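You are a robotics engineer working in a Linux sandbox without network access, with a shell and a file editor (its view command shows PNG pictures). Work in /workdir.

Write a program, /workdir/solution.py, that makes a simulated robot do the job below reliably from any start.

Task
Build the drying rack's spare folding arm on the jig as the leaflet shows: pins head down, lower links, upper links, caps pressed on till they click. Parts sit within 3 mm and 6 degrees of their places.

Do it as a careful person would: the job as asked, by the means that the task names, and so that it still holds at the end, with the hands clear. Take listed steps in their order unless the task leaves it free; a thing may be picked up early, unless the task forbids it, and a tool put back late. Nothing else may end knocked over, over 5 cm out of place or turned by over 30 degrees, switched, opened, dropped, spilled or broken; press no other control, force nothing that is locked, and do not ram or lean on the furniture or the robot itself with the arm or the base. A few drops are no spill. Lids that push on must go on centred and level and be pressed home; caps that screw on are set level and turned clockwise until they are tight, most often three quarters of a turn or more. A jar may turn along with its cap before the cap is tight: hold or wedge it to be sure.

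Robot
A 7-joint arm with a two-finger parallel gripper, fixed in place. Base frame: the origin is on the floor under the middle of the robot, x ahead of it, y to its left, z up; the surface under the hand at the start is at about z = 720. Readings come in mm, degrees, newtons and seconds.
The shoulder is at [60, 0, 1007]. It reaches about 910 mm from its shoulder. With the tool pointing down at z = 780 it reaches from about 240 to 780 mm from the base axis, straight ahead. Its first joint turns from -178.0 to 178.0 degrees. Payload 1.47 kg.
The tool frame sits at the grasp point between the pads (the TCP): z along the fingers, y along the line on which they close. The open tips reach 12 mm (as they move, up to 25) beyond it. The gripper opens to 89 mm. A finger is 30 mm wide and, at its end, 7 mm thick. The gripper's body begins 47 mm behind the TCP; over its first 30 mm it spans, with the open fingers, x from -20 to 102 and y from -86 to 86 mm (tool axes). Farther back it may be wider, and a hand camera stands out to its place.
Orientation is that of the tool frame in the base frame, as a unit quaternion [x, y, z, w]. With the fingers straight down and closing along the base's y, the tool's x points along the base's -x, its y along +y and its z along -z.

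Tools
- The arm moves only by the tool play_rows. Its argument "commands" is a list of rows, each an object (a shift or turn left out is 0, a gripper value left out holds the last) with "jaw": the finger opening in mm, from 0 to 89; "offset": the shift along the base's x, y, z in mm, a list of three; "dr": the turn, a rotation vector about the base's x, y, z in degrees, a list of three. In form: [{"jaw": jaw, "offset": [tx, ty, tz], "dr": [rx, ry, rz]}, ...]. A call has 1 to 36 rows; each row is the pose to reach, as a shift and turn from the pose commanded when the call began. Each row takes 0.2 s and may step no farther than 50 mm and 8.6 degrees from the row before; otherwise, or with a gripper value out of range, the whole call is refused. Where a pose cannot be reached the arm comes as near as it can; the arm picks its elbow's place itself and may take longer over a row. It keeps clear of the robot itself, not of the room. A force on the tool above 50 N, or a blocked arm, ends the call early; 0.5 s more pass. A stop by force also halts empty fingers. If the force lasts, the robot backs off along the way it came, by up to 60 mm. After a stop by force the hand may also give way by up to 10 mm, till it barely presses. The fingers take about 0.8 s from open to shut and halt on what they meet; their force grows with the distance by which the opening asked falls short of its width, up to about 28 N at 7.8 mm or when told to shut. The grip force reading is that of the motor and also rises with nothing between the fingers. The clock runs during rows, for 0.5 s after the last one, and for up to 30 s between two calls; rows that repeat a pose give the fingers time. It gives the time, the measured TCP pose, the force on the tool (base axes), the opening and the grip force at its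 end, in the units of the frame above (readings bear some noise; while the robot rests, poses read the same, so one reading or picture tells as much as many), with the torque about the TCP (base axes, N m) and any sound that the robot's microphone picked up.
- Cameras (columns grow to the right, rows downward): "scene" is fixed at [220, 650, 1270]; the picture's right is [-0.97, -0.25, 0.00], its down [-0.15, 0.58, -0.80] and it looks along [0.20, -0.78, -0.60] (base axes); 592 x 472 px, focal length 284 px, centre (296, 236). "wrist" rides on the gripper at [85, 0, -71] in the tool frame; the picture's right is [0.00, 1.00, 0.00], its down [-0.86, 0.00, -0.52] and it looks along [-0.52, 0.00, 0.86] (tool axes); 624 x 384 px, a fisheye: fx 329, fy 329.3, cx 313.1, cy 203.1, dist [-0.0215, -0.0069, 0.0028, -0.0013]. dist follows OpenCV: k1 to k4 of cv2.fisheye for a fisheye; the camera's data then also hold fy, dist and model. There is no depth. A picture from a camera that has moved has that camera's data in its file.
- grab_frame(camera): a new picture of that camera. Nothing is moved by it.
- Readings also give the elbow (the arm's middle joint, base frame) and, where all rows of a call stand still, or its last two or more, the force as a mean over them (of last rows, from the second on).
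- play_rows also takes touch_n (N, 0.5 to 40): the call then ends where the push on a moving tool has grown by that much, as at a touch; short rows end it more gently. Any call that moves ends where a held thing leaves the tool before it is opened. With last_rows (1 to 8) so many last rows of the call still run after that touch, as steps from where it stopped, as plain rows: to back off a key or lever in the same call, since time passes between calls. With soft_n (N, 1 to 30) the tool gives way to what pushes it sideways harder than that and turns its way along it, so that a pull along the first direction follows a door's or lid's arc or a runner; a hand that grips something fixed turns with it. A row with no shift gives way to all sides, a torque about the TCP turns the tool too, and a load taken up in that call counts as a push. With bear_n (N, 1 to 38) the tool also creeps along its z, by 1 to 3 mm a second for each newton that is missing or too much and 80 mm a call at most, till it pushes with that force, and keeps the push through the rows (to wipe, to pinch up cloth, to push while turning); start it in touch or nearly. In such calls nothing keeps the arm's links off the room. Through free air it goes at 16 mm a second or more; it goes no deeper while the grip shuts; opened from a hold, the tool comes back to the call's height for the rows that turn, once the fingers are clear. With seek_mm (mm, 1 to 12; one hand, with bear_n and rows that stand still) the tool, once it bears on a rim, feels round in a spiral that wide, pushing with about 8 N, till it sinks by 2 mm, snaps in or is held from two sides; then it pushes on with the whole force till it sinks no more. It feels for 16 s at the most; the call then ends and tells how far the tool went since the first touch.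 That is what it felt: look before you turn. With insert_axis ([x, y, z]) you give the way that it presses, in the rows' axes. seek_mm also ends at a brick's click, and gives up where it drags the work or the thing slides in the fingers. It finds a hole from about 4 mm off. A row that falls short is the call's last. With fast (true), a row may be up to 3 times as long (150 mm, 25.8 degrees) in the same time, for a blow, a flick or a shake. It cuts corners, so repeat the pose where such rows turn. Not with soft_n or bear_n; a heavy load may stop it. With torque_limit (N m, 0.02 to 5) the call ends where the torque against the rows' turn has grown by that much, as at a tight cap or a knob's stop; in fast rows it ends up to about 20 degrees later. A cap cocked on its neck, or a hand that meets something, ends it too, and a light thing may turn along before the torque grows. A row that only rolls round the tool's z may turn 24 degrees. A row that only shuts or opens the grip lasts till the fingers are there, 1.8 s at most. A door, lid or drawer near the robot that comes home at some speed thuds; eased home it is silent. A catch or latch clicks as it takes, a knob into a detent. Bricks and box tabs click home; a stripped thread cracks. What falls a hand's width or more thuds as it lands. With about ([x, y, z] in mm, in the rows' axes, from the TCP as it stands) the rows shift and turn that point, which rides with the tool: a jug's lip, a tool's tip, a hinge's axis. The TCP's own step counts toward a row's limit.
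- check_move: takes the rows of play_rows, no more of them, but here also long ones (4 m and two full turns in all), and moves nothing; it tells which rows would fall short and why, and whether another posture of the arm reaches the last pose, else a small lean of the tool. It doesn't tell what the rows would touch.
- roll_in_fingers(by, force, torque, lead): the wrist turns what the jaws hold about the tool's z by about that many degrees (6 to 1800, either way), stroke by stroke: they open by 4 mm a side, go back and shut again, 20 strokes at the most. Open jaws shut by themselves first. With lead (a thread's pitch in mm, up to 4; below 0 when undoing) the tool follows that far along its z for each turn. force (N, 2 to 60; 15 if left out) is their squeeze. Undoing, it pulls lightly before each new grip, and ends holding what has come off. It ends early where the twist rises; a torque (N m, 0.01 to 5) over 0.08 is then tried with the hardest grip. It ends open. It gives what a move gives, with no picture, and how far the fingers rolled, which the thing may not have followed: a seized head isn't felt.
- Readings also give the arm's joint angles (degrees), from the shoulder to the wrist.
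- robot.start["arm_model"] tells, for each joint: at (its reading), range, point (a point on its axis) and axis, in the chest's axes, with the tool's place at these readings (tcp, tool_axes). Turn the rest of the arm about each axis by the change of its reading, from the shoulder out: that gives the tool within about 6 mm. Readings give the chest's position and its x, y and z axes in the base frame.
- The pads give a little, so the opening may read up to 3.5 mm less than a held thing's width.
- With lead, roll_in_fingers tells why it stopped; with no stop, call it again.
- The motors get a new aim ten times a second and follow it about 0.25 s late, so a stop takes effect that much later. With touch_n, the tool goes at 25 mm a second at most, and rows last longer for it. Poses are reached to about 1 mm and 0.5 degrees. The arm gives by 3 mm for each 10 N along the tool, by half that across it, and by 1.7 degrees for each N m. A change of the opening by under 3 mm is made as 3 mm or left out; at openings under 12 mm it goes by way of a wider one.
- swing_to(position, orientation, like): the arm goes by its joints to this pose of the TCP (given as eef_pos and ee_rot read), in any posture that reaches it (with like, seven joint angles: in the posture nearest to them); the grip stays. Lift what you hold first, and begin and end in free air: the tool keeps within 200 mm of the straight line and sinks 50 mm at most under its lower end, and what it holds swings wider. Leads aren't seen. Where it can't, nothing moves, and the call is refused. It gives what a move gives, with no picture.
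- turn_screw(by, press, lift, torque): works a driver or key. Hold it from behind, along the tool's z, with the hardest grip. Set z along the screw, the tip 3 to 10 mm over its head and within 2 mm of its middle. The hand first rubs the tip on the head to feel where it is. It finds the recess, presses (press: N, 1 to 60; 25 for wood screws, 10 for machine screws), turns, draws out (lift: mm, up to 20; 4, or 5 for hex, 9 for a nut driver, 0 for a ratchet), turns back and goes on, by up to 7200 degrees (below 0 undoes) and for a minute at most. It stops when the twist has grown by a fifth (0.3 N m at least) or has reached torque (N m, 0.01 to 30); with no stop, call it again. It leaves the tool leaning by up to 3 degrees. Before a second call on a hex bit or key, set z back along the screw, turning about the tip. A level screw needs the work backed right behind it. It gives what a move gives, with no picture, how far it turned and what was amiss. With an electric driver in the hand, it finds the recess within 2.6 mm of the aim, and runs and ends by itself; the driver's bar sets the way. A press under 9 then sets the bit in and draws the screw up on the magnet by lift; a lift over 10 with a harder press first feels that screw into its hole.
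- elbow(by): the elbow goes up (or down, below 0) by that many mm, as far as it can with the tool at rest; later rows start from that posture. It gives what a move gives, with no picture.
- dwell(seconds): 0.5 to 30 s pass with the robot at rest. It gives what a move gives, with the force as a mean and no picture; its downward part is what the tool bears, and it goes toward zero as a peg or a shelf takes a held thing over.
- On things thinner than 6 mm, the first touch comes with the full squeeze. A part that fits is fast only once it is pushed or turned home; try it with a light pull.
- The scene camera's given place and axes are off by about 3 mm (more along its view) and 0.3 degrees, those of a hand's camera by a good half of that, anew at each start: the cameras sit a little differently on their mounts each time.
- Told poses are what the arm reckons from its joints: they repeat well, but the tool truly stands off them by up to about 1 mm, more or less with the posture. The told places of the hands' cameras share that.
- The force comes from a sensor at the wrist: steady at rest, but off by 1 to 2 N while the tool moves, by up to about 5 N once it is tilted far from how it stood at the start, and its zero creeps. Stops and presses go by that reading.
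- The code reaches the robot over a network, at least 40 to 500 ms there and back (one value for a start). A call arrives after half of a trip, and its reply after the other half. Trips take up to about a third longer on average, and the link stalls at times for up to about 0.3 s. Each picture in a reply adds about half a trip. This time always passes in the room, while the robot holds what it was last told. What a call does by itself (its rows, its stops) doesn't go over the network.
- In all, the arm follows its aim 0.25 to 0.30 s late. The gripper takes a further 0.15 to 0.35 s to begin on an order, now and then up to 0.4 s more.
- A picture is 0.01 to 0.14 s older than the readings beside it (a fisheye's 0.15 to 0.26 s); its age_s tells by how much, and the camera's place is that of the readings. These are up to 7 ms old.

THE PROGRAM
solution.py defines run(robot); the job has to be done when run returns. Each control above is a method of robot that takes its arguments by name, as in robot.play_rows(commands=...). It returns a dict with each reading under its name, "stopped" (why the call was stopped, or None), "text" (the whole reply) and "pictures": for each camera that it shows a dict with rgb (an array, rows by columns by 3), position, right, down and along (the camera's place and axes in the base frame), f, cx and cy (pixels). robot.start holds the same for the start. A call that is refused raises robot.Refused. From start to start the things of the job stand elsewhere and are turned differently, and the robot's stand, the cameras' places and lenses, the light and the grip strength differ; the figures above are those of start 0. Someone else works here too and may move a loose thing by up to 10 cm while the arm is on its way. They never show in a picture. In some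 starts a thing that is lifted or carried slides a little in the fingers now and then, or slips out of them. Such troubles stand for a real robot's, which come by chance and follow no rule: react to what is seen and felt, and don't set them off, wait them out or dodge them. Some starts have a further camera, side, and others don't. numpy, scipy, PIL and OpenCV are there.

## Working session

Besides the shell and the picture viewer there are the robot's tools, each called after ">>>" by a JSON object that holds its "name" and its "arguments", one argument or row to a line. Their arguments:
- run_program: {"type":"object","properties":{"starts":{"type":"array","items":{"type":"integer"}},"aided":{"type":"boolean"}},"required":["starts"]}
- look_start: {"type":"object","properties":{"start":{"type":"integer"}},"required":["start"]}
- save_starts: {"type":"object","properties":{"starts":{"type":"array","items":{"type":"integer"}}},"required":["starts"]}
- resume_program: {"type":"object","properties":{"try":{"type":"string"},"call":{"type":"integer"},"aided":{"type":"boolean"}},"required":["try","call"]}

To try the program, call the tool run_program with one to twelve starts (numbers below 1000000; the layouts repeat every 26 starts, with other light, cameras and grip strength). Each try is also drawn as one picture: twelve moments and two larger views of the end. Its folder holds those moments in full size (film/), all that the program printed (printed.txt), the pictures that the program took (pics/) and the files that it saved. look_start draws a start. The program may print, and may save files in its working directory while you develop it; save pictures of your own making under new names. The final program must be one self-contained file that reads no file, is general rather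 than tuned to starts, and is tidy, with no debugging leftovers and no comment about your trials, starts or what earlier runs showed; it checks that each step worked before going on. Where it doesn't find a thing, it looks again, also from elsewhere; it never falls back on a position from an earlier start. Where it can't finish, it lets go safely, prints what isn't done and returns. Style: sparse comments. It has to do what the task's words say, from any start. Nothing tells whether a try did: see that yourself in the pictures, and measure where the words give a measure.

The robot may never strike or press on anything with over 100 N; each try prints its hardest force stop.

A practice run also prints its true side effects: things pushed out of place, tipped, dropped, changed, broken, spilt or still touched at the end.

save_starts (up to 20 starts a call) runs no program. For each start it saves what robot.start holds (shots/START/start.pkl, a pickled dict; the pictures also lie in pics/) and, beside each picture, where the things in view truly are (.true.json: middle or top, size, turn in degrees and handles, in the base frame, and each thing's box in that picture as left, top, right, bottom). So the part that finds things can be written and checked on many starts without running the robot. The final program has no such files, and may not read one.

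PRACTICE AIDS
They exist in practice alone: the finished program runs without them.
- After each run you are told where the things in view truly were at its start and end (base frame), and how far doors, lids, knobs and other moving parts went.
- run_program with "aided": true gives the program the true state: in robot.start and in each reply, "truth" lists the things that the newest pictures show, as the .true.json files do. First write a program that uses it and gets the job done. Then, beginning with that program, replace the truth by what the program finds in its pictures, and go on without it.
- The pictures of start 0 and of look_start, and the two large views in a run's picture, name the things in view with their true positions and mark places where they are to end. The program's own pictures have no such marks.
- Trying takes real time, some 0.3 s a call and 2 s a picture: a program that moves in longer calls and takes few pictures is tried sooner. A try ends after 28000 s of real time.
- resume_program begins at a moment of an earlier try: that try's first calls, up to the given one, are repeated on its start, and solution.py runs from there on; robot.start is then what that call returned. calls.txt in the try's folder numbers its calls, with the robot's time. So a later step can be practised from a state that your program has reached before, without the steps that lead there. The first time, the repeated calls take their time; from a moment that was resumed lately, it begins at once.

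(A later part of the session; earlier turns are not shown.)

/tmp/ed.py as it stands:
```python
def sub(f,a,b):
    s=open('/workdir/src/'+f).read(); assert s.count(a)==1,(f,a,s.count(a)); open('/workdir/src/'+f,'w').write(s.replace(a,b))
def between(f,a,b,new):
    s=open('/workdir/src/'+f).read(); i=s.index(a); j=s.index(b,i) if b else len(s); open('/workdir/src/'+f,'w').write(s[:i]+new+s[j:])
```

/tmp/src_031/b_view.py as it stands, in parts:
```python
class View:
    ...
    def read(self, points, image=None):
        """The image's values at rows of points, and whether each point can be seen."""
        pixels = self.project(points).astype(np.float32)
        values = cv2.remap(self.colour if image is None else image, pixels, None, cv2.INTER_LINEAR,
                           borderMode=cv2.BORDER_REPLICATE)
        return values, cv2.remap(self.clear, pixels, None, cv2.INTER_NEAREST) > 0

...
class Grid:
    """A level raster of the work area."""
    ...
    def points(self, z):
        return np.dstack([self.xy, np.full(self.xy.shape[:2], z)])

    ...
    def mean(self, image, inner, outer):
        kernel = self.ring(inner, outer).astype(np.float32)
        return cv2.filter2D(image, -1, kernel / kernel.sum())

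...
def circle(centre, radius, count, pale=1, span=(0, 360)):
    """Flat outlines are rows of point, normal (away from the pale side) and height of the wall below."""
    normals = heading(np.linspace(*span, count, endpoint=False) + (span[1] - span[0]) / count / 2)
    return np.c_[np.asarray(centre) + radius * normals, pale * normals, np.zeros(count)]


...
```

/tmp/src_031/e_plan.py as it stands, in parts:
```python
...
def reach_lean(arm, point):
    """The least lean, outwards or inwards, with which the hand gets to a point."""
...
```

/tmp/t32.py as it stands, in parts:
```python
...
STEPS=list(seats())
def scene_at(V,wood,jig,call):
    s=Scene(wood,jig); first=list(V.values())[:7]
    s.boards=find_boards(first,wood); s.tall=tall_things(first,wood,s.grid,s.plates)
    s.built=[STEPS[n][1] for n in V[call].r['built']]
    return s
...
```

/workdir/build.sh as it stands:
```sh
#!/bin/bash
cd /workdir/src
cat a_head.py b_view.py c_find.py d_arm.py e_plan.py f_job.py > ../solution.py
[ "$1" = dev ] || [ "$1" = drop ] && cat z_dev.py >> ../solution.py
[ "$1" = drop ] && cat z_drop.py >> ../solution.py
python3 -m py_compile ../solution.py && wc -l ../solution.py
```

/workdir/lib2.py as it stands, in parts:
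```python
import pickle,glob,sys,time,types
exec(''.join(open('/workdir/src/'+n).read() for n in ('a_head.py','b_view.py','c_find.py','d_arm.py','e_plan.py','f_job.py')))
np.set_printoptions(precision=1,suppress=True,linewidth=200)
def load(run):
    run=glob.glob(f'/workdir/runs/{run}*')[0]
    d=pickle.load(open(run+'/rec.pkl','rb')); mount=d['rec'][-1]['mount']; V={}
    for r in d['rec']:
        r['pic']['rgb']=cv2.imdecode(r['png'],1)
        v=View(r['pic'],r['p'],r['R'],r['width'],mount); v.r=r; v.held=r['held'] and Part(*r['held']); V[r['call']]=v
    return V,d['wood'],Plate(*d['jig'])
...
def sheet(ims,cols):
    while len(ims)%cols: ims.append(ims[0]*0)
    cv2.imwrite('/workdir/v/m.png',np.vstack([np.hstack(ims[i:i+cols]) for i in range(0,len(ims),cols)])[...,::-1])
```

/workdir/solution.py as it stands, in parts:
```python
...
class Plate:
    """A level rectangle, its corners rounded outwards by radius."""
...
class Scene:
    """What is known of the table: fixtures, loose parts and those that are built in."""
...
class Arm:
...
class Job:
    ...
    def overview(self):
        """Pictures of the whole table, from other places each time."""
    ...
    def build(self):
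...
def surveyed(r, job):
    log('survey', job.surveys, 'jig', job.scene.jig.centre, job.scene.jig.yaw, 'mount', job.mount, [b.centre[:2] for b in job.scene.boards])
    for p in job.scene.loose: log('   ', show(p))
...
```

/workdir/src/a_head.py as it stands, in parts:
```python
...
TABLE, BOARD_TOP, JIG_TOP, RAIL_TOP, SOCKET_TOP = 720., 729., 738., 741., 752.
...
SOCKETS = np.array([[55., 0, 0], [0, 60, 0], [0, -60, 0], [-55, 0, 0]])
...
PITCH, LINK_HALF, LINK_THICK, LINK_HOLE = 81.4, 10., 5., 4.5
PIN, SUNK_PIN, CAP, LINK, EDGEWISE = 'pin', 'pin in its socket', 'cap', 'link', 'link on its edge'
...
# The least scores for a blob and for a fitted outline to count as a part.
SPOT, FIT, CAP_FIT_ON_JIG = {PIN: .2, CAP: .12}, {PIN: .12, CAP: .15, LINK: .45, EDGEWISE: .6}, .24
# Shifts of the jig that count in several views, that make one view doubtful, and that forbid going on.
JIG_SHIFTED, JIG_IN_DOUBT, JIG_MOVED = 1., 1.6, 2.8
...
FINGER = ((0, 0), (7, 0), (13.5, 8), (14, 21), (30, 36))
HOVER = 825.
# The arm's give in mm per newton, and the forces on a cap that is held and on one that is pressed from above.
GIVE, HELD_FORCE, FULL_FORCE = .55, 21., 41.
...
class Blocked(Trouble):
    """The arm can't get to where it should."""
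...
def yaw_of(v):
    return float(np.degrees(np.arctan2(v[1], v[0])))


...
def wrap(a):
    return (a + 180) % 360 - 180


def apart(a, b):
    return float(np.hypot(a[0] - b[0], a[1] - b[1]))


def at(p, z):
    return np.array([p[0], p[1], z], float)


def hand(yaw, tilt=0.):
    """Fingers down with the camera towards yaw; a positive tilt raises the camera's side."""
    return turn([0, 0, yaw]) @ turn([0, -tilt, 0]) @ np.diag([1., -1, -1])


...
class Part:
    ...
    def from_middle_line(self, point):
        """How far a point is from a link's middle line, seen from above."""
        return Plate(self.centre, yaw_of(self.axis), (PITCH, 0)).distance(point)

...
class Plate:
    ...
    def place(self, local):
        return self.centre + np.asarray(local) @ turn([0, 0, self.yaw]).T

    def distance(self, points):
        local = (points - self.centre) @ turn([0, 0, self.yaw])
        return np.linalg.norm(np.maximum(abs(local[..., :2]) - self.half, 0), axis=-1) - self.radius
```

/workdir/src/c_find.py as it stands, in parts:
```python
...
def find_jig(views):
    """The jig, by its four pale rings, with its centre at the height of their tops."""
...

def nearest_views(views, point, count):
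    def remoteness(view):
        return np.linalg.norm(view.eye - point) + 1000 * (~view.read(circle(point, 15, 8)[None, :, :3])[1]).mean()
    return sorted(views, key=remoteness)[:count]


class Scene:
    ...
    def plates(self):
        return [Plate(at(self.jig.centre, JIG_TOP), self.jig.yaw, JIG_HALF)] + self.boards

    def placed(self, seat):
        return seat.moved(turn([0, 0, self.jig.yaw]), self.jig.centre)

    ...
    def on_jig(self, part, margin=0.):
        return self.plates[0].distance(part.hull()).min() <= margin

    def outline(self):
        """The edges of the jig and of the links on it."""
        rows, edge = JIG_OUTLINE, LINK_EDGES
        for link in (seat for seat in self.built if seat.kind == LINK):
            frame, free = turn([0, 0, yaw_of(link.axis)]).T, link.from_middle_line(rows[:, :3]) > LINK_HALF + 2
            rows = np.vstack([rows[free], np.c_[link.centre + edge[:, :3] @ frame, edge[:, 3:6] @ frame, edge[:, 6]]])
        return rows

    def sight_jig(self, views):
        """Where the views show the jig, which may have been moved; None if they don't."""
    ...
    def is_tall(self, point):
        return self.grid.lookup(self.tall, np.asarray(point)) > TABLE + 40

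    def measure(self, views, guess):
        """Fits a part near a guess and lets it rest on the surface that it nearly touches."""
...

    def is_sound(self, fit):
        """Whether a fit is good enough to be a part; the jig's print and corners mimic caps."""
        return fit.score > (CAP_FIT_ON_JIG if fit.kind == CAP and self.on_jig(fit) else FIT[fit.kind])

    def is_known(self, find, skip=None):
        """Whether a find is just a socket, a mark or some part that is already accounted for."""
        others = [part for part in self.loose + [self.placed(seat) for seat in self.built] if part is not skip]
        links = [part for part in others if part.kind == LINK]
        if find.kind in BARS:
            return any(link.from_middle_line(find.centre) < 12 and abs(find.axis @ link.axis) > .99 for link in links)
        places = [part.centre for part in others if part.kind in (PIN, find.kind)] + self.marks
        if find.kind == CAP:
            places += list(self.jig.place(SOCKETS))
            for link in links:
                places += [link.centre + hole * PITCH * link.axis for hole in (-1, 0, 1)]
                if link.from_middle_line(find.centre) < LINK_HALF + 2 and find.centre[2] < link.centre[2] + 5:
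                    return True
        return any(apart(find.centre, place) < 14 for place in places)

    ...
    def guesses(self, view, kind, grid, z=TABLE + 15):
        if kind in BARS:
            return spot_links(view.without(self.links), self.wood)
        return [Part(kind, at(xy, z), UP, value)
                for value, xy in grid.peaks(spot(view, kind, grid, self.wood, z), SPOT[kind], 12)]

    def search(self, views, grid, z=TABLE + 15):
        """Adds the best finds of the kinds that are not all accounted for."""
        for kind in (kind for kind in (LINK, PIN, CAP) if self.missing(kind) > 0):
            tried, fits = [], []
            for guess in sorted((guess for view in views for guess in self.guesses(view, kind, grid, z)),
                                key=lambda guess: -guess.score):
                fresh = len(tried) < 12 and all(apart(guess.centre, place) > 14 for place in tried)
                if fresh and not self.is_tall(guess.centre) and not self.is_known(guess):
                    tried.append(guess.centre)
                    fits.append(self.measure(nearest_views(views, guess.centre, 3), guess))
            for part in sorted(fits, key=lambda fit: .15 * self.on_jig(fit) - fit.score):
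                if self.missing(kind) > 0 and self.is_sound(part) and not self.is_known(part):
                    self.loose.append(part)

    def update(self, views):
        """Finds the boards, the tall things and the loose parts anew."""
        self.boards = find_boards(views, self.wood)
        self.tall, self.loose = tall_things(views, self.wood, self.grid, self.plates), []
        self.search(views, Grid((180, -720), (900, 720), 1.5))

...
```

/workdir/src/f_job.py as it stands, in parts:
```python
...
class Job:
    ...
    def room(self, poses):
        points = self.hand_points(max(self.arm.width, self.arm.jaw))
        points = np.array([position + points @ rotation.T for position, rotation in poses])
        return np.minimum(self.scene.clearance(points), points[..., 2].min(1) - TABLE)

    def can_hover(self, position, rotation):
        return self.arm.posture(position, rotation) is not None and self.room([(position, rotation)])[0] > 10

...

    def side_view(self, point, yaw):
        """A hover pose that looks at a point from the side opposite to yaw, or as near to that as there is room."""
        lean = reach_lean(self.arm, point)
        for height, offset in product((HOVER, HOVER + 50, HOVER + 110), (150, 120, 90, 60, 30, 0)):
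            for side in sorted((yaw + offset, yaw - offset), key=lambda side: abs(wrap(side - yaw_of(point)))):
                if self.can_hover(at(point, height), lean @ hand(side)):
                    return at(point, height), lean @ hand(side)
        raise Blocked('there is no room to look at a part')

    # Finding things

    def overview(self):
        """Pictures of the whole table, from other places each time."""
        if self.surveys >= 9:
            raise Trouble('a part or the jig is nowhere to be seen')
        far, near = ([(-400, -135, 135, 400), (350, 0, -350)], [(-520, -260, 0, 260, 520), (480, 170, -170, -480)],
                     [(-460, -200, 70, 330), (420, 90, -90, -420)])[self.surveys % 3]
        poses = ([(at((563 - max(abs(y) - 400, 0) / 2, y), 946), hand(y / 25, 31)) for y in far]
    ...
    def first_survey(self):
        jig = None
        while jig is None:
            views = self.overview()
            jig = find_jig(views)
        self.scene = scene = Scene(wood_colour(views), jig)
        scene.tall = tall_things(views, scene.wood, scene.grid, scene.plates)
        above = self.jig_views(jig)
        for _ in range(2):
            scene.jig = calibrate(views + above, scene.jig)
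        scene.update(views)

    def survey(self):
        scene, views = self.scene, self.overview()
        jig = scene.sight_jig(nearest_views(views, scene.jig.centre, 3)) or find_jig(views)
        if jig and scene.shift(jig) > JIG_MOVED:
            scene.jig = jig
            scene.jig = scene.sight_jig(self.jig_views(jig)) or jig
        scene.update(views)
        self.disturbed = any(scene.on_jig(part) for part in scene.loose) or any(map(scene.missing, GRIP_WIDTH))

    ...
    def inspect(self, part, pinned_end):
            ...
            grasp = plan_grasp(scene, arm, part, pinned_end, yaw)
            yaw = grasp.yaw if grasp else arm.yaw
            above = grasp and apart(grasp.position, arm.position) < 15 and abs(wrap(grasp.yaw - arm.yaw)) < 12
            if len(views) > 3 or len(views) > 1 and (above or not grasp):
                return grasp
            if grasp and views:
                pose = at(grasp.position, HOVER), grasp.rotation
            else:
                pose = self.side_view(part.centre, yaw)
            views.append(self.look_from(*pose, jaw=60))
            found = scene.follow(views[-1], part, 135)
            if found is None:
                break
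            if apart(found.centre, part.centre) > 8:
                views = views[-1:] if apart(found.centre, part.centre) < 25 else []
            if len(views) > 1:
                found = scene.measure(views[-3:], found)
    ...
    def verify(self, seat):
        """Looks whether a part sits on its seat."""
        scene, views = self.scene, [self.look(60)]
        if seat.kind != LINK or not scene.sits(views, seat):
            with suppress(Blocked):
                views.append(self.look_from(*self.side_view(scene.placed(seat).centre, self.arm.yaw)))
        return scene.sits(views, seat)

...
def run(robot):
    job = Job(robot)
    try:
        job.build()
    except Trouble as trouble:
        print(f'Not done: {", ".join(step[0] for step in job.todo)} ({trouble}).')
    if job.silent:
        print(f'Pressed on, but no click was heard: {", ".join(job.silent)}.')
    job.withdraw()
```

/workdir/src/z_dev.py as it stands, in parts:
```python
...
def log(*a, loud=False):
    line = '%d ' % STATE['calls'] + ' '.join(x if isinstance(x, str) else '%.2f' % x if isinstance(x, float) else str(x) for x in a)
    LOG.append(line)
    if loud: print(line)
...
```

```bash
cd /workdir && export OMP_NUM_THREADS=1 && cp -r src /tmp/src_032 && python3 - <<'E'
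from ed import *
sub('c_find.py','''    def outline(self):''','''    def hidden(self, part, eye):
        """How much of a part the links on the jig hide from an eye."""
        hull = part.hull()
        behind = np.zeros(len(hull), bool)
        for link, depth in product(self.links, (0, LINK_THICK)):
            share = (link.centre[2] - depth - hull[:, 2:]) / (eye[2] - hull[:, 2:])
            behind |= (share[:, 0] > 0) & (link.from_middle_line(hull + share * (eye - hull)) < LINK_HALF)
        return behind.mean()

    def outline(self):''')
sub('c_find.py','''def nearest_views(views, point, count):
    def remoteness(view):
        return np.linalg.norm(view.eye - point) + 1000 * (~view.read(circle(point, 15, 8)[None, :, :3])[1]).mean()
    return sorted(views, key=remoteness)[:count]
''','''def remoteness(view, point):
    return np.linalg.norm(view.eye - point) + 1000 * (~view.read(circle(point, 15, 8)[None, :, :3])[1]).mean()
''')
sub('c_find.py','''                    fits.append(self.measure(nearest_views(views, guess.centre, 3), guess))
''','''                    fits.append(self.measure(self.best_views(views, guess), guess))
''')
sub('c_find.py','''    def outline(self):''','''    def best_views(self, views, part):
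        """Two or three near views, those with the clearest sight of a part first."""
        views = sorted(views, key=lambda view: remoteness(view, part.centre) + 400 * self.hidden(part, view.eye))
        return views[:2] + [view for view in views[2:3] if self.hidden(part, view.eye) < .35]

    def outline(self):''')
sub('f_job.py','''        jig = scene.sight_jig(nearest_views(views, scene.jig.centre, 3)) or find_jig(views)
''','''        near = sorted(views, key=lambda view: remoteness(view, scene.jig.centre))[:3]
        jig = scene.sight_jig(near) or find_jig(views)
''')
sub('f_job.py','''        scene.update(views)
        self.disturbed = any(''','''        if self.surveys % 2:
            scene.marks = []
        scene.update(views)
        self.disturbed = any(''')
between('f_job.py','    def side_view(self, point, yaw):','    # Finding things','''    def side_view(self, part, yaw):
        """A hover pose with a clear sight of a part, as nearly opposite to yaw as there is room."""
        point, lean = part.centre, reach_lean(self.arm, part.centre)

        def drawback(offset):
            eye = at(point, HOVER) + hand(yaw + offset) @ CAMERA
            return 400 * self.scene.hidden(part, eye) - abs(offset) + .01 * abs(wrap(yaw + offset - yaw_of(point)))
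        for height, offset in product((HOVER, HOVER + 50, HOVER + 110), sorted(range(-150, 151, 30), key=drawback)):
            if self.can_hover(at(point, height), lean @ hand(yaw + offset)):
                return at(point, height), lean @ hand(yaw + offset)
        raise Blocked('there is no room to look at a part')

''')
sub('f_job.py','self.side_view(part.centre, yaw)','self.side_view(part, yaw)')
sub('f_job.py','self.side_view(scene.placed(seat).centre, self.arm.yaw)','self.side_view(scene.placed(seat), self.arm.yaw)')
sub('a_head.py','''HOVER = 825.
''','''CAMERA, HOVER = np.array([85., 0, -71]), 825.
''')
sub('c_find.py','''                if link.from_middle_line(find.centre) < LINK_HALF + 2 and find.centre[2] < link.centre[2] + 5:
                    return True
''','''                height = find.centre[2] - link.centre[2]
                if height < 5 and link.from_middle_line(find.centre) < LINK_HALF + (2 if height > -10 else -3):
                    return True
''')
E
cat > /tmp/t43.py <<'E'
exec(open('/tmp/t32.py').read().split("if __name__")[0])
import os
run=sys.argv[1]; V,wood,jig=load(run); keys=list(V); log=open(glob.glob(f'/workdir/runs/{run}*')[0]+'/log.txt').read()
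calls=[int(m) for m in re.findall(r'^(\d+) review',log,re.M)]; base=None; seen=[]
for call in calls:
    if call not in V or len(V[call].r['built'])<5: continue
    i=keys.index(call); views=[V[k] for k in keys[i-3:i+1] if abs(V[k].tcp[2]-850)<3]
    if base is None: base=scene_at(V,wood,jig,call)
    s=base; s.built=[STEPS[n][1] for n in V[call].r['built']]; s.loose=[]
    T={tuple(t['centre']):t for v in views for t in v.r['truth'] if t['name']=='pin cap'}
    on=[t for c,t in T.items() if s.plates[0].distance(np.array(c))<5 and min(apart(c,p) for p in jig.place(SOCKETS))>3]
    key=(tuple(sorted(tuple(t['centre']) for t in on)),len(s.built))
    if seen.count(key)>1: continue
    seen.append(key)
    grid=Grid(jig.centre-230,jig.centre+230,1.5); tried=[]; fits=[]
    for g in sorted((g for v in views for g in s.guesses(v,CAP,grid,SOCKET_TOP-3)),key=lambda g:-g.score):
        if len(tried)<12 and all(apart(g.centre,p)>14 for p in tried) and not s.is_tall(g.centre) and not s.is_known(g):
            tried.append(g.centre); f=s.measure(s.best_views(views,g) if hasattr(s,'best_views') else nearest_views(views,g.centre,3),g)
            if s.on_jig(f) and s.is_sound(f) and not s.is_known(f): fits.append(f)
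    for t in on:
        c=np.array(t['centre']); m=[f for f in fits if apart(f.centre,c)<7]; d=min(l.from_middle_line(c) for l in s.links)
        print('HIT ' if m else 'MISS',run,call,'d %.0f z %.0f t %d'%(d,c[2],t['tilt']),*['err %.1f t %.0f s %.2f'%(np.linalg.norm(f.centre-c),f.tilt,f.score) for f in m[:1]])
    for f in fits:
        if all(apart(f.centre,c)>=7 for c in T): print('FALSE',run,call,(f.centre-jig.centre),'t %.0f s %.2f d %.0f'%(f.tilt,f.score,min(l.from_middle_line(f.centre) for l in s.links)))
E
nproc; ls -d runs/02[6-9]_* runs/030_* runs/032_start118 | xargs -n1 basename | timeout 560 xargs -P $(nproc) -n1 python3 /tmp/t43.py > /tmp/o43.txt 2>&1; cut -d' ' -f1 /tmp/o43.txt | sort | uniq -c; grep -v "^HIT" /tmp/o43.txt | head -40; awk '$1=="HIT" && $5<17' /tmp/o43.txt
```

```text
1
    106 FALSE
     42 HIT
     22 MISS
FALSE 026_start81 238 [-38.3  67.1 -10.3] t 90 s 0.35 d 24
FALSE 026_start81 238 [ 15.6 -11.   -4.6] t 90 s 0.27 d 36
FALSE 026_start81 238 [-31.9  57.2 -10. ] t 90 s 0.26 d 26
FALSE 026_start81 238 [  0.6   9.8 -10. ] t 90 s 0.27 d 34
MISS 026_start81 452 d 7 z 764 t 180
MISS 026_start81 549 d 7 z 764 t 180
MISS 026_start81 619 d 7 z 764 t 180
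FALSE 026_start81 619 [-17.7  41.4  19.4] t 90 s 0.24 d 1
FALSE 026_start83 347 [-55.  -38.6   4.9] t 180 s 0.30 d 26
FALSE 026_start83 347 [47.4 92.   2.3] t 90 s 0.30 d 57
FALSE 026_start95 283 [  19.7 -138.6   -9.6] t 90 s 0.33 d 143
FALSE 026_start95 406 [61.2 89.2  1.2] t 90 s 0.26 d 65
FALSE 026_start95 406 [62.4 89.6  1.6] t 90 s 0.26 d 66
FALSE 026_start95 709 [-35.  -55.4  -4.6] t 90 s 0.37 d 23
FALSE 026_start95 709 [-19.3  39.1  19.4] t 90 s 0.27 d 0
FALSE 026_start95 801 [-35.  -55.5  -4.6] t 90 s 0.37 d 23
FALSE 026_start95 1027 [ 21.5 -38.9  21.7] t 50 s 0.28 d 2
FALSE 026_start95 1027 [-18.2  40.2  19.4] t 90 s 0.28 d 0
FALSE 026_start95 1095 [ 20.7 -39.7  21.5] t 42 s 0.29 d 2
FALSE 026_start95 1095 [-19.3  39.1  19.4] t 90 s 0.28 d 0
FALSE 027_start78 221 [ 64.2  33.1 -12.1] t 180 s 0.28 d 29
FALSE 027_start78 221 [32.  86.2 -4.6] t 90 s 0.24 d 41
FALSE 027_start78 414 [48.8 13.9 37.7] t 90 s 0.27 d 5
FALSE 027_start78 414 [-19.2  39.7  24.6] t 90 s 0.25 d 0
FALSE 027_start79 332 [ 73.4  20.2 -13.5] t 180 s 0.29 d 27
FALSE 027_start79 332 [ 72.9  20.4 -12.1] t 180 s 0.26 d 27
FALSE 027_start79 332 [-11.5 147.6  -4.6] t 90 s 0.33 d 51
FALSE 027_start83 356 [  8.  120.9  -4.6] t 90 s 0.34 d 47
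FALSE 027_start83 437 [   8.9 -144.6    2.7] t 131 s 0.27 d 51
FALSE 027_start83 437 [   9.1 -145.     3.2] t 126 s 0.28 d 51
FALSE 027_start83 518 [ 69.9 -77.1   2.4] t 90 s 0.26 d 40
FALSE 027_start89 537 [-18.6  40.1  19.4] t 90 s 0.24 d 0
FALSE 027_start89 650 [ 20.8 -40.1  21.5] t 42 s 0.26 d 2
FALSE 027_start89 650 [-19.6  38.9  19.4] t 90 s 0.26 d 0
FALSE 028_start81 554 [-52.7 145.  -22.6] t 90 s 0.28 d 25
FALSE 028_start81 653 [-17.9  40.7  19.4] t 90 s 0.26 d 0
FALSE 028_start81 653 [ 20.9 -39.5  21.7] t 50 s 0.27 d 2
FALSE 028_start84 312 [13.2 85.2 -2.4] t 63 s 0.27 d 7
MISS 028_start84 486 d 4 z 769 t 0
FALSE 028_start84 566 [-14.  -78.4  21.2] t 70 s 0.24 d 2
HIT  028_start84 426 d 7 z 764 t 0 err 0.7 t 0 s 0.44
HIT  028_start92 318 d 0 z 769 t 0 err 1.0 t 0 s 0.25
HIT  028_start92 526 d 1 z 769 t 0 err 11.0 t 25 s 0.34
HIT  028_start92 591 d 1 z 769 t 0 err 4.7 t 70 s 0.25
HIT  028_start92 698 d 1 z 769 t 0 err 11.4 t 24 s 0.34
HIT  028_start92 733 d 1 z 769 t 0 err 10.9 t 25 s 0.34
HIT  028_start98 494 d 5 z 772 t 90 err 2.4 t 90 s 0.33
HIT  029_start85 686 d 7 z 770 t 0 err 3.9 t 38 s 0.28
HIT  029_start85 739 d 7 z 770 t 0 err 1.4 t 0 s 0.46
HIT  029_start85 962 d 16 z 745 t 180 err 1.3 t 180 s 0.61
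```

```bash
cd /workdir; cut -d' ' -f2 /tmp/o43.txt | uniq | tr '\n' ' '; echo; echo ON-LINK FALSE; grep ^FALSE /tmp/o43.txt | awk '$NF<13' | sed 's/FALSE //' | cut -c1-70 | awk '{printf "%s | ", $0; if (NR%2==0) print ""}'; echo; echo MISS; grep ^MISS /tmp/o43.txt | sed 's/MISS //' | awk '{printf "%s | ", $0; if (NR%3==0) print ""}'; echo; echo HIT; awk '$1=="HIT" && $5>=17 {printf "%s/%s/%s ", $9, $11, $15}' /tmp/o43.txt
```

```text
026_start81  026_start81 026_start83 026_start95  026_start95  026_start95 027_start78  027_start78 027_start79 027_start83  027_start89  028_start81  028_start81  028_start84  028_start84  028_start84  028_start88  028_start88  028_start92  028_start92  028_start92  028_start92 028_start95  028_start98  028_start98  028_start98 029_start80  029_start85  029_start85  029_start85  029_start85  029_start85 029_start90  029_start90  029_start90  029_start92 029_start94 029_start98  030_start80 030_start85 
ON-LINK FALSE
026_start81 619 [-17.7  41.4  19.4] t 90 s 0.24 d 1 | 026_start95 709 [-19.3  39.1  19.4] t 90 s 0.27 d 0 | 
026_start95 1027 [ 21.5 -38.9  21.7] t 50 s 0.28 d 2 | 026_start95 1027 [-18.2  40.2  19.4] t 90 s 0.28 d 0 | 
026_start95 1095 [ 20.7 -39.7  21.5] t 42 s 0.29 d 2 | 026_start95 1095 [-19.3  39.1  19.4] t 90 s 0.28 d 0 | 
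027_start78 414 [48.8 13.9 37.7] t 90 s 0.27 d 5 | 027_start78 414 [-19.2  39.7  24.6] t 90 s 0.25 d 0 | 
027_start89 537 [-18.6  40.1  19.4] t 90 s 0.24 d 0 | 027_start89 650 [ 20.8 -40.1  21.5] t 42 s 0.26 d 2 | 
027_start89 650 [-19.6  38.9  19.4] t 90 s 0.26 d 0 | 028_start81 653 [-17.9  40.7  19.4] t 90 s 0.26 d 0 | 
028_start81 653 [ 20.9 -39.5  21.7] t 50 s 0.27 d 2 | 028_start84 312 [13.2 85.2 -2.4] t 63 s 0.27 d 7 | 
028_start84 566 [-14.  -78.4  21.2] t 70 s 0.24 d 2 | 028_start84 633 [-18.4  40.3  19.4] t 90 s 0.24 d 0 | 
028_start88 431 [ 9.3 81.7 -2.5] t 42 s 0.27 d 8 | 028_start88 536 [10.  82.3 -2.5] t 43 s 0.26 d 8 | 
028_start92 526 [ 19.1 -42.   21.7] t 58 s 0.26 d 2 | 028_start92 591 [ 19.7 -40.9  19.4] t 90 s 0.28 d 2 | 
028_start92 698 [ 19.4 -41.5  21.7] t 49 s 0.29 d 2 | 028_start92 698 [ 19.5 -41.   19.4] t 90 s 0.31 d 2 | 
028_start92 733 [ 19.5 -41.6  21.7] t 50 s 0.29 d 2 | 028_start92 733 [ 19.8 -41.   19.4] t 90 s 0.30 d 2 | 
028_start95 368 [-20.   39.5  17. ] t 0 s 0.25 d 1 | 028_start98 323 [ 40.3 -19.4  24.3] t 90 s 0.25 d 2 | 
028_start98 439 [-19.7  39.   17. ] t 0 s 0.24 d 0 | 028_start98 585 [-19.2  39.6  19.4] t 90 s 0.28 d 0 | 
028_start98 623 [-18.5  40.3  19.4] t 90 s 0.26 d 0 | 029_start85 344 [-34.3 -34.2  14.4] t 90 s 0.28 d 8 | 
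029_start85 574 [-0.3 79.4 16.6] t 61 s 0.26 d 12 | 029_start85 686 [-0.5 79.3 16.6] t 61 s 0.28 d 12 | 
029_start85 739 [-0.4 79.5 16.6] t 61 s 0.27 d 12 | 029_start90 565 [-18.7  39.9  19.4] t 90 s 0.24 d 0 | 
029_start90 656 [ 21.3 -39.7  21.6] t 43 s 0.25 d 2 | 029_start92 472 [ 37.1 -21.4  19.4] t 90 s 0.26 d 1 | 
029_start92 547 [ 37.  -22.5  24.2] t 90 s 0.27 d 2 | 029_start92 714 [-18.1  40.1  19.4] t 90 s 0.24 d 0 | 
029_start92 714 [ 21.1 -39.6  21.5] t 43 s 0.27 d 2 | 030_start80 664 [ 21.4 -39.4  21.7] t 50 s 0.27 d 2 | 
030_start85 295 [-19.6  40.4  22.1] t 0 s 0.27 d 1 | 030_start85 445 [-17.1  42.3  19.4] t 90 s 0.26 d 1 | 
030_start85 709 [-12.8 -77.6  20.8] t 104 s 0.27 d 2 | 
MISS
026_start81 452 d 7 z 764 t 180 | 026_start81 549 d 7 z 764 t 180 | 026_start81 619 d 7 z 764 t 180 | 
028_start84 486 d 4 z 769 t 0 | 028_start88 630 d 1 z 764 t 0 | 028_start88 677 d 1 z 764 t 0 | 
029_start85 517 d 12 z 745 t 180 | 029_start85 517 d 7 z 770 t 0 | 029_start85 574 d 12 z 745 t 180 | 
029_start85 574 d 7 z 770 t 0 | 029_start85 574 d 7 z 770 t 0 | 029_start85 686 d 12 z 745 t 180 | 
029_start85 686 d 7 z 770 t 0 | 029_start85 686 d 6 z 770 t 0 | 029_start85 739 d 12 z 745 t 180 | 
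029_start85 739 d 7 z 770 t 0 | 029_start85 739 d 6 z 770 t 0 | 029_start85 1018 d 9 z 745 t 0 | 
030_start85 445 d 5 z 766 t 86 | 030_start85 508 d 4 z 766 t 86 | 030_start85 639 d 4 z 766 t 86 | 
030_start85 709 d 4 z 766 t 86 | 
HIT
0/0.7/0.59 86/1.1/0.37 86/1.0/0.37 0/0.5/0.35 0/1.3/0.49 0/0.7/0.60 180/0.8/0.66 0/0.7/0.44 86/2.2/0.28 0/1.0/0.55 86/1.0/0.42 86/0.5/0.35 0/0.9/0.56 0/0.6/0.65 180/1.5/0.51 0/0.5/0.57 0/0.3/0.52 0/0.8/0.61 90/0.8/0.38 90/0.9/0.27 90/1.0/0.27 0/0.4/0.42 0/1.0/0.45 90/1.3/0.53 0/1.2/0.45 86/1.0/0.43 0/1.3/0.38 0/0.4/0.67 0/1.0/0.50 86/1.8/0.40 180/1.5/0.47 0/0.6/0.59 
```

```bash
cd /workdir && export OMP_NUM_THREADS=1 && python3 - <<'E'
from ed import *
sub('a_head.py','''SPOT, FIT, CAP_FIT_ON_JIG = {PIN: .2, CAP: .12}, {PIN: .12, CAP: .15, LINK: .45, EDGEWISE: .6}, .24
''','''SPOT, FIT = {PIN: .2, CAP: .12}, {PIN: .12, CAP: .15, LINK: .45, EDGEWISE: .6}
CAP_FIT_ON_JIG, CAP_FIT_ON_LINK = .24, .32
''')
between('c_find.py','    def is_sound(self, fit):','    def is_known','''    def is_sound(self, fit):
        """Whether a fit is good enough to be a part; the jig's print and its links mimic caps."""
        if fit.kind != CAP or not self.on_jig(fit):
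            return fit.score > FIT[fit.kind]
        on_link = any(link.from_middle_line(fit.centre) < LINK_HALF for link in self.links)
        return fit.score > (CAP_FIT_ON_LINK if on_link else CAP_FIT_ON_JIG)

''')
E
sed -n 268,280p runs/032_start118/calls.txt | cut -c1-120; ls shots | tr '\n' ' '
```

```text
268 497.2 s play_rows
269 500.8 s play_rows
270 502.6 s play_rows
271 504.0 s play_rows
272 505.6 s play_rows
273 508.6 s swing_to
274 510.0 s play_rows
275 512.1 s swing_to
276 514.3 s play_rows
277 514.5 s grab_frame
278 517.4 s swing_to
279 518.6 s play_rows
280 518.9 s grab_frame
0 1 10 11 12 13 14 15 16 17 18 19 2 20 21 22 23 24 25 3 4 5 6 7 8 9 
```

>>> {"name": "save_starts", "arguments": {
  "starts": [118]
}}

```text
shots/118: start.pkl, pics/000_scene.true.json, pics/000_wrist.true.json
```

```bash
cd /workdir && export OMP_NUM_THREADS=1 && cat > mkresume.py <<'E'
# dev only: solution.py that picks up a recorded run at a call, with the state it had then
import sys,pickle,glob,subprocess,numpy as np
run,call=sys.argv[1],int(sys.argv[2]); n=run.split('start')[1]
d=pickle.load(open(f'runs/{run}/rec.pkl','rb')); st=pickle.load(open(f'shots/{n}/start.pkl','rb'))
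built=min((r for r in d['rec'] if r['call']>=call),key=lambda r:r['call'])['built']
L=lambda v:{k:L(x) for k,x in v.items()} if isinstance(v,dict) else np.asarray(v).tolist()
subprocess.run(['./build.sh','dev'])
open('solution.py','a').write(f'''
_arm = Arm.__init__
def arm_init(self, robot):
    robot.start.setdefault('arm_model', {L(st['arm_model'])}); _arm(self, robot)
Arm.__init__ = arm_init
def first(job):
    job.mount[:] = {d['rec'][-1]['mount'].tolist()}
    views = job.overview()
    job.scene = Scene(np.array({d['wood'].tolist()}, np.float32), Plate(np.array({d['jig'][0].tolist()}), {float(d['jig'][1])}))
    job.scene.built = [job.steps[n][1] for n in {built}]
    job.scene.update(views); job.disturbed = True; surveyed(None, job)
Job.first_survey = first
''')
E
python3 mkresume.py 032_start118 286
```

```text
1631 ../solution.py
```

>>> {"name": "resume_program", "arguments": {
  "try": "032_start118",
  "call": 285,
  "aided": true
}}

```text
start 118: the program ran to its end; ended at 1631 s after 588 calls; force stops 0; side effects: lazy cap on the floor; picture: runs/034_start118/film.png
truly, at the start (base frame, mm): pivot pin middle [505.0, 212.0, 742.0], turned -150.0 degrees; pivot pin middle [482.0, 413.0, 742.0], turned -96.0 degrees; pivot pin middle [365.0, -267.0, 733.0], turned 132.0 degrees; pivot pin middle [671.0, -275.0, 733.0], turned 123.0 degrees; flat link middle [583.0, 305.0, 743.0], turned -89.0 degrees; flat link middle [578.0, -275.0, 743.0], turned -90.0 degrees; flat link middle [638.0, 305.0, 743.0], turned -89.0 degrees; flat link middle [633.0, -275.0, 743.0], turned -90.0 degrees; pin cap middle [621.0, 444.0, 727.0], turned -174.0 degrees; pin cap middle [523.0, 449.0, 727.0], turned -114.0 degrees; pin cap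 middle [408.0, -238.0, 727.0], turned 98.0 degrees; pin cap middle [365.0, -317.0, 727.0], turned -10.0 degrees; link jig middle [538.0, 20.0, 736.0], turned -90.0 degrees
truly, at the end (base frame, mm): pivot pin middle [484.0, 20.0, 759.0], turned 124.0 degrees; flat link middle [539.0, 80.0, 754.0], turned -48.0 degrees; flat link middle [539.0, 80.0, 759.0], turned -133.0 degrees; flat link middle [539.0, -40.0, 754.0], turned -47.0 degrees; flat link middle [538.0, -40.0, 759.0], turned -132.0 degrees; pin cap middle [539.0, 80.0, 770.0], turned -83.0 degrees; pin cap middle [593.0, 20.0, 770.0], turned 127.0 degrees; pin cap middle [538.0, -40.0, 770.0], turned 24.0 degrees; link jig middle [538.0, 20.0, 736.0], turned -90.0 degrees; green parts board middle [563.0, 305.0, 730.0], turned -89.0 degrees; blue parts board middle [558.0, -275.0, 730.0], turned -90.0 degrees
157 HEARD thud, thud
233   jig [0.4 1.6] -0.1 1
Not done: cap 4 (a part or the jig is nowhere to be seen).
calls 587 robot s 1631.1 real s 1499 {'aside': 5, 'survey': 9, 'review': 9, 'GONE': 5, 'NOGRASP': 3, 'DRAG': 3, 'LETGO': 0, 'DROPPED': 1, 'install link False': 0}
```

```bash
cd /workdir && grep -v -E "jig \[|held" runs/034_start118/log.txt | head -75 | cut -c1-160
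```

```text
22     cap [522.7 450.4 727. ] t180 y-180 s0.47 (err [-71.3 430.4 -43. ] T0)
22     cap [621.2 444.6 727. ] t0 y0 s0.31 (err [ 27.2 424.6 -43. ] T0)
34 review pins [1, 1, 1, 1] missing [0, 0, 0]
34     cap [568.9  12.9 745. ] t0 y0 s0.38 (err [-1.1  0.9  0. ] T0)
40 inspect cap [568.4  13.3 745. ] t0 y0 s0.49 (err [-1.6  1.3  0. ] T0) NOGRASP
44   lower 773.00 short 3.50 F [ 0.1 -0.5  0.3]
48   DRAG cap [549.7  18.4 745. ] t0 y0 s0.49 (err [-20.3   6.4   0. ] T0)
54 inspect cap [560.1   5.4 747.4] t90 y106 s0.41 (err [ 0.1 -0.6  0.4] T86) NOGRASP
58   lower 777.80 short 2.90 F [0.7 0.3 0.7]
62   DRAG cap [546.3  20.1 747.4] t90 y106 s0.41 (err [-13.7  14.1   0.4] T86)
68 inspect cap [550.9  18.8 745. ] t180 y-180 s0.70 (err [-0.1 -0.2  0. ] T180) NOGRASP
72   lower 773.00 short 3.50 F [ 0.5 -0.2  0.3]
76   DRAG cap [533.6  18.9 745. ] t180 y-180 s0.70 (err [-17.4  -0.1   0. ] T180)
84 inspect cap [621.1 443.5 727. ] t0 y0 s0.53 (err [ 0.1 -0.5  0. ] T0) cost 0/0 yaw 270 z 748.0 open 34 ready
87   lower 748.00 short -0.10 F [ 0.4  0.  -0.1]
90   take cap 18.70 [-0.  0. 21.]
96   lower 788.00 short 3.70 F [0.5 0.2 0.7]
101   push [538.4  80.  790.4] clicks 1 peak 18.10
101   install cap True
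112 inspect cap [523.4 449.1 727. ] t180 y-180 s0.60 (err [0.4 0.1 0. ] T180) cost 1/0 yaw 270 z 747.5 open 34 
115   lower 747.50 short 0.30 F [ 0.3 -0.3 -0.6]
118   take cap 17.60 [-10.1   0.   21. ]
118   aside cap tilt 71.00 [356.   46.5 747.4]
121   lower 742.44 short 4.26 F [ 1.5 -1.  -0.5]
130 inspect cap [354.6  37.5 729.4] t90 y-89 s0.26 cost 0/0 yaw -89 z 746.9 open 34 
133   lower 746.90 short -0.10 F [0.6 0.3 0. ]
136   take cap 18.70 [-11.2   0.   17.3]
136   aside cap tilt 70.00 [356.   42.4 746.2]
139   lower 741.22 short 3.98 F [ 1.6 -0.9 -0.4]
150 inspect cap [356.6  32.9 727. ] t0 y0 s0.44 cost 0/0 yaw 0 z 748.0 open 34 ready
153   lower 748.00 short 0.00 F [ 0.5 -0.2  0. ]
156 DROPPED at [356.5  32.8 824.8]
157 HEARD thud, thud
160 inspect cap [356.1  32.8 736. ] t0 y-90 s0.00 GONE
169 inspect cap [531.1  18.6 745. ] t180 y-180 s0.58 cost 82/60 yaw 10 z 773.0 open 23 tilted
172   lower 773.00 short -0.60 F [ 0.   0.3 -2.2]
175   take cap 18.50 [-12.7   0.   24.4]
175   aside cap tilt 0.00 [356.   42.7 754.7]
178   lower 749.74 short 3.86 F [0.3 0.1 0. ]
187 inspect cap [356.7  27.  727. ] t180 y-180 s0.44 cost 0/0 yaw 0 z 747.5 open 34 
190   lower 747.50 short 0.30 F [ 0.5 -0.1 -0.1]
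193   take cap 18.50 [-10.1  -0.   20.8]
193   aside cap tilt 71.00 [356.   13.6 747.3]
193 REFUSED swing_to it found no way there; nothing moved [  4.2 -16.4   1.  160.3   0.2  36.3   4.7] [ -76.    24.    40.   142.1   41.    73.3 -154.7]
197   lower 742.28 short 4.32 F [-4.1 -1.6 -1.7]
206 inspect cap [356.7  22.  729.4] t90 y93 s0.28 (err [-0.3 -2.   0.4] T86) cost 0/0 yaw 93 z 746.9 open 34 
209   lower 746.90 short 0.50 F [ 0.  -0.3 -0.3]
212   take cap 18.70 [-10.7  -0.   17. ]
212   aside cap tilt 70.00 [356.   17.7 745.7]
215   lower 740.70 short 2.70 F [-3.3  0.   1.1]
224 inspect cap [356.2  25.9 727. ] t0 y0 s0.44 (err [ 0.2 -0.1  0. ] T0) cost 0/0 yaw 0 z 748.0 open 34 ready
227   lower 748.00 short 0.00 F [ 0.3  0.1 -0.2]
230   take cap 18.70 [-0.2 -0.  21. ]
236   lower 788.00 short 3.60 F [ 0.5 -0.1  0.5]
242   push [539.2 -40.2 789.7] clicks 2 peak 21.30
242   install cap True
257 review pins [1, 1, 1, 1] missing [0, 0, 1]
286     cap [553.7 -62.8 766.4] t90 y-130 s0.34 (err [ 15.7 -22.8  -3.6] T0)
298 review pins [1, 1, 1, 1] missing [0, 0, 0]
298     cap [553.7 -62.8 766.4] t90 y-130 s0.34 (err [ 15.7 -22.8  -3.6] T0)
304 inspect cap [553.7 -62.8 766.4] t90 y-130 s0.34 (err [ 15.7 -22.8  -3.6] T0) GONE
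342 review pins [1, 1, 1, 1] missing [0, 0, 1]
365     cap [596.8 180.6 723.5] t90 y89 s0.19 (err [ 57.8 100.6 -46.5] T0)
380 inspect cap [542.   54.  749.7] t49 y96 s0.31 (err [  3.  -26.  -20.3] T0) GONE
409     cap [556.  -67.8 771.7] t90 y-57 s0.32 (err [ 18.  -27.8   1.7] T0)
421 review pins [1, 1, 1, 1] missing [0, 0, 0]
421     cap [556.  -67.8 771.7] t90 y-57 s0.32 (err [ 18.  -27.8   1.7] T0)
427 inspect cap [556.  -67.8 771.7] t90 y-57 s0.32 (err [ 18.  -27.8   1.7] T0) GONE
465 review pins [1, 1, 1, 1] missing [0, 0, 1]
500 review pins [1, 1, 1, 1] missing [0, 0, 1]
529     cap [586.3 124.3 771.4] t90 y-126 s0.34 (err [47.3 44.3  1.4] T0)
541 review pins [1, 1, 1, 1] missing [0, 0, 0]
541     cap [586.3 124.3 771.4] t90 y-126 s0.34 (err [47.3 44.3  1.4] T0)
547 inspect cap [586.3 124.3 771.4] t90 y-126 s0.34 (err [47.3 44.3  1.4] T0) GONE
585 review pins [1, 1, 1, 1] missing [0, 0, 1]
```

```bash
cd /workdir && export OMP_NUM_THREADS=1 && cat > /tmp/t44.py <<'E'
import glob,re,pickle,os,numpy as np
out={'cap':[],'pin':[]}; N={'cap':'pin cap','pin':'pivot pin'}
for run in sorted(glob.glob('runs/0[1-3]*')):
    if not (os.path.exists(run+'/rec.pkl') and os.path.exists(run+'/log.txt')): continue
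    L=open(run+'/log.txt').read().split('\n'); rec=None; kind=None
    for i,l in enumerate(L):
        m=re.search(r'take (\w+)',l)
        if m: kind=m.group(1)
        m=re.match(r'(\d+) (DROPPED at|LETGO \w+ t \S+) \[(.*?)\]',l)
        if not m or kind not in out: continue
        call=int(m.group(1)); p=np.array(m.group(3).split(),float)
        if p[2]<790: continue
        rec=rec or pickle.load(open(run+'/rec.pkl','rb'))['rec']
        pts=lambda rs:[np.array(t['centre']) for r in rs for t in r['truth'] or [] if t['name']==N[kind] and t['centre'][2]<775]
        old=pts([r for r in rec if r['call']<call]); new=[q for q in pts([r for r in rec if call<r['call']<call+45]) if all(np.linalg.norm(q-o)>4 for o in old)]
        if new: out[kind].append((np.hypot(*(new[0]-p)[:2]),'DROP' in l))
        elif 'DROP' in l: print('unseen',run,kind,p)
for k,v in out.items():
    for real in (True,False): print(k,'real' if real else 'let go',np.sort([d for d,r in v if r==real]).round().astype(int))
E
python3 /tmp/t44.py; cat > /tmp/t45.py <<'E'
exec(open('/workdir/lib2.py').read())
V,wood,jig=load('034_start118'); vs=list(V.values())[:7]
g=Grid((150,-900),(1150,900),2.); acc=np.zeros(g.xy.shape[:2]+(3,)); n=np.zeros(g.xy.shape[:2])
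for v in vs:
    c,s=v.read(g.points(TABLE),v.picture['rgb']); w=s/np.linalg.norm(g.points(TABLE)-v.eye,axis=2)**8; acc+=c*w[...,None]; n+=w
im=(acc/np.maximum(n,1e-40)[...,None]).astype(np.uint8)[::-1,::-1].copy()
for x in range(200,1150,100):
    r=int((1150-x)/2); cv2.line(im,(0,r),(12,r),(255,255,0)); cv2.putText(im,str(x),(14,r+4),0,.4,(255,255,0))
sheet([im],1)
E
python3 /tmp/t45.py
```

```text
unseen runs/024_start75 pin [578.1 288.5 825.8]
unseen runs/032_start119 pin [578.3 187.8 825.1]
unseen runs/034_start118 cap [356.5  32.8 824.8]
cap real [  9  29  48  58  63  75  82 148 234]
cap let go [  0   0   0   0   0   0   0   0   0   0   0   1   1   1   1   1   1   1
   1   1   1   1   2   2   2   2   2   8   8   9   9   9  10  10  10  14
  15  19  22  23  23  27  30  30  30  31  34  37  38  44  48  51  54  54
  58  59  65  67  70  82 124 125 131 280]
pin real [  4  11  19  25  30  32  37  39  51  54  57  63  67  80  87  87  89 108
 116 149]
pin let go [  0   0   0   0   1   1   1   1   1   1   1   1   1   2   4   4   5   5
   5   6   6   9   9  11  11  12  14  24  31  34  36  37  39  40  44  45
  45  50  54  72  75  76  92 118 340]
```

View /workdir/v/m.png

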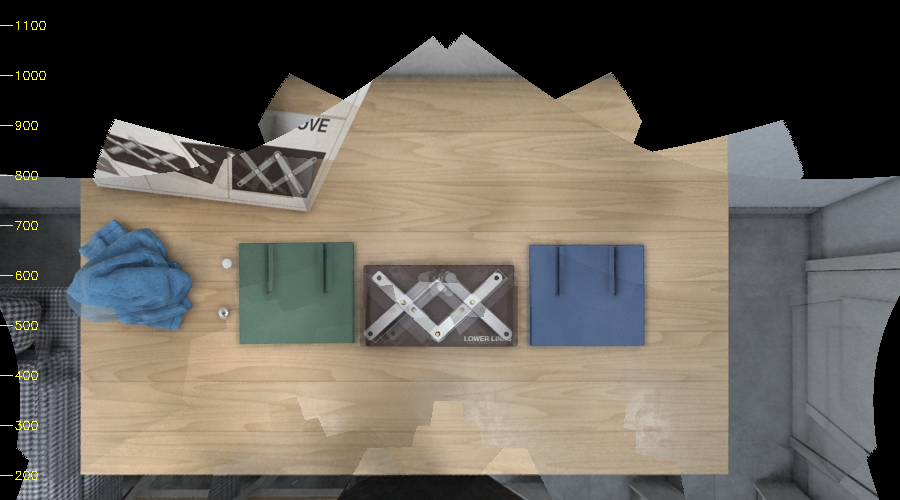

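```bash
cd /workdir && python3 - <<'E'
from ed import *
sub('f_job.py','    except Trouble as trouble:','    except (Trouble, robot.Refused) as trouble:')
sub('c_find.py','''        """Whether a find is just a socket, a mark or some part that is already accounted for."""''','''        """Whether a find is just a socket, a mark or a part already accounted for; caps may roll under a link."""''')
sub('f_job.py','''        scene, views = self.scene, self.overview()
        near =''','''        """Looks over the whole table; every other time, places ruled out as marks count again."""
        scene, views = self.scene, self.overview()
        near =''')
E
./build.sh; awk 'length>120{print FNR": "length}' solution.py; python3 - <<'E'
import ast,re,collections
src=open('/workdir/solution.py').read(); t=ast.parse(src)
words=collections.Counter(re.findall(r'[A-Za-z_]\w*',src))
defs=[n.name for n in ast.walk(t) if isinstance(n,(ast.FunctionDef,ast.ClassDef))]+[x.id for n in t.body if isinstance(n,ast.Assign) for x in ast.walk(n) if isinstance(x,ast.Name) and isinstance(x.ctx,ast.Store)]+[a.asname or a.name for n in t.body if isinstance(n,(ast.Import,ast.ImportFrom)) for a in n.names]
print('unused',[d for d in defs if words[d]<2])
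for f in ast.walk(t):
    if isinstance(f,ast.FunctionDef):
        st={x.id for x in ast.walk(f) if isinstance(x,ast.Name) and isinstance(x.ctx,ast.Store)}|{a.arg for a in f.args.args}; ld={x.id for x in ast.walk(f) if isinstance(x,ast.Name) and isinstance(x.ctx,ast.Load)}
        if st-ld-{'_','self'}: print(f.name,st-ld-{'_','self'})
E
grep -n -E "truth|open\(|pickle|print\(|start [0-9]|\btrial|debug|TODO|sleep" solution.py; grep -n "#" solution.py; sed -n 14,42p solution.py; cp -r src /tmp/src_035; md5sum solution.py
```

```text
1532 ../solution.py
unused ['run']
1529:        print(f'Not done: {", ".join(step[0] for step in job.todo)} ({trouble}).')
1531:        print(f'Pressed on, but no click was heard: {", ".join(job.silent)}.')
23:# A link's half width and its height, as it lies or stands.
25:# Coaxial cylinders (from, to, radius), measured from the middle along the axis that points up when assembled.
28:# Resting poses (tilt, height of the middle).
31:# How far above its seat a part may stop and still be surely on its way in.
33:# The least scores for a blob and for a fitted outline to count as a part.
36:# Shifts of the jig that count in several views, that make one view doubtful, and that forbid going on.
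40:# A finger's thickness, and how far behind its tip it has it.
43:# The arm's give in mm per newton, and the forces on a cap that is held and on one that is pressed from above.
831:# The gripper's body, the camera and the wrist in the tool frame.
1146:    # Moving about
1199:    # Finding things
1303:    # Taking and setting down
1393:    # Building in
from scipy.spatial.transform import Rotation

TABLE, BOARD_TOP, JIG_TOP, RAIL_TOP, SOCKET_TOP = 720., 729., 738., 741., 752.
SOCKET_DEPTH, SOCKET_OUTER, SOCKET_INNER = 6., 14., 8.5
SOCKETS = np.array([[55., 0, 0], [0, 60, 0], [0, -60, 0], [-55, 0, 0]])
JIG_HALF, BOARD_HALF = (80., 150.), (100., 115.)
RAILS, RAIL_HALF = np.array([[48., 53, 12], [48, -53, 12]]), (46., 4.5)
PITCH, LINK_HALF, LINK_THICK, LINK_HOLE = 81.4, 10., 5., 4.5
PIN, SUNK_PIN, CAP, LINK, EDGEWISE = 'pin', 'pin in its socket', 'cap', 'link', 'link on its edge'
# A link's half width and its height, as it lies or stands.
BARS = {LINK: (LINK_HALF, LINK_THICK), EDGEWISE: (LINK_THICK / 2, 2 * LINK_HALF)}
# Coaxial cylinders (from, to, radius), measured from the middle along the axis that points up when assembled.
SHAPES = {PIN: [(-13., -7., 7.9), (-7., 13., 3.9)], SUNK_PIN: [(-7.2, -7., 7.9), (-7., 13., 3.9)],
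          CAP: [(-7., 7., 9.4)]}
# Resting poses (tilt, height of the middle).
STANDING, LYING = {PIN: (0., 13.), CAP: (0., 7.)}, {PIN: (103., 5.8), CAP: (90., 9.4)}
GRIP_WIDTH = {PIN: 7.8, CAP: 18.8, LINK: 20.}
# How far above its seat a part may stop and still be surely on its way in.
ENGAGED = {PIN: 3.5, CAP: 4., LINK: 6.}
# The least scores for a blob and for a fitted outline to count as a part.
SPOT, FIT = {PIN: .2, CAP: .12}, {PIN: .12, CAP: .15, LINK: .45, EDGEWISE: .6}
CAP_FIT_ON_JIG, CAP_FIT_ON_LINK = .24, .32
# Shifts of the jig that count in several views, that make one view doubtful, and that forbid going on.
JIG_SHIFTED, JIG_IN_DOUBT, JIG_MOVED = 1., 1.6, 2.8

PAD_HALF, PAD_REACH = 15., 25.
# A finger's thickness, and how far behind its tip it has it.
FINGER = ((0, 0), (7, 0), (13.5, 8), (14, 21), (30, 36))
CAMERA, HOVER = np.array([85., 0, -71]), 825.
8e30c8ae0270fc3f68b82166934d282c  solution.py
```

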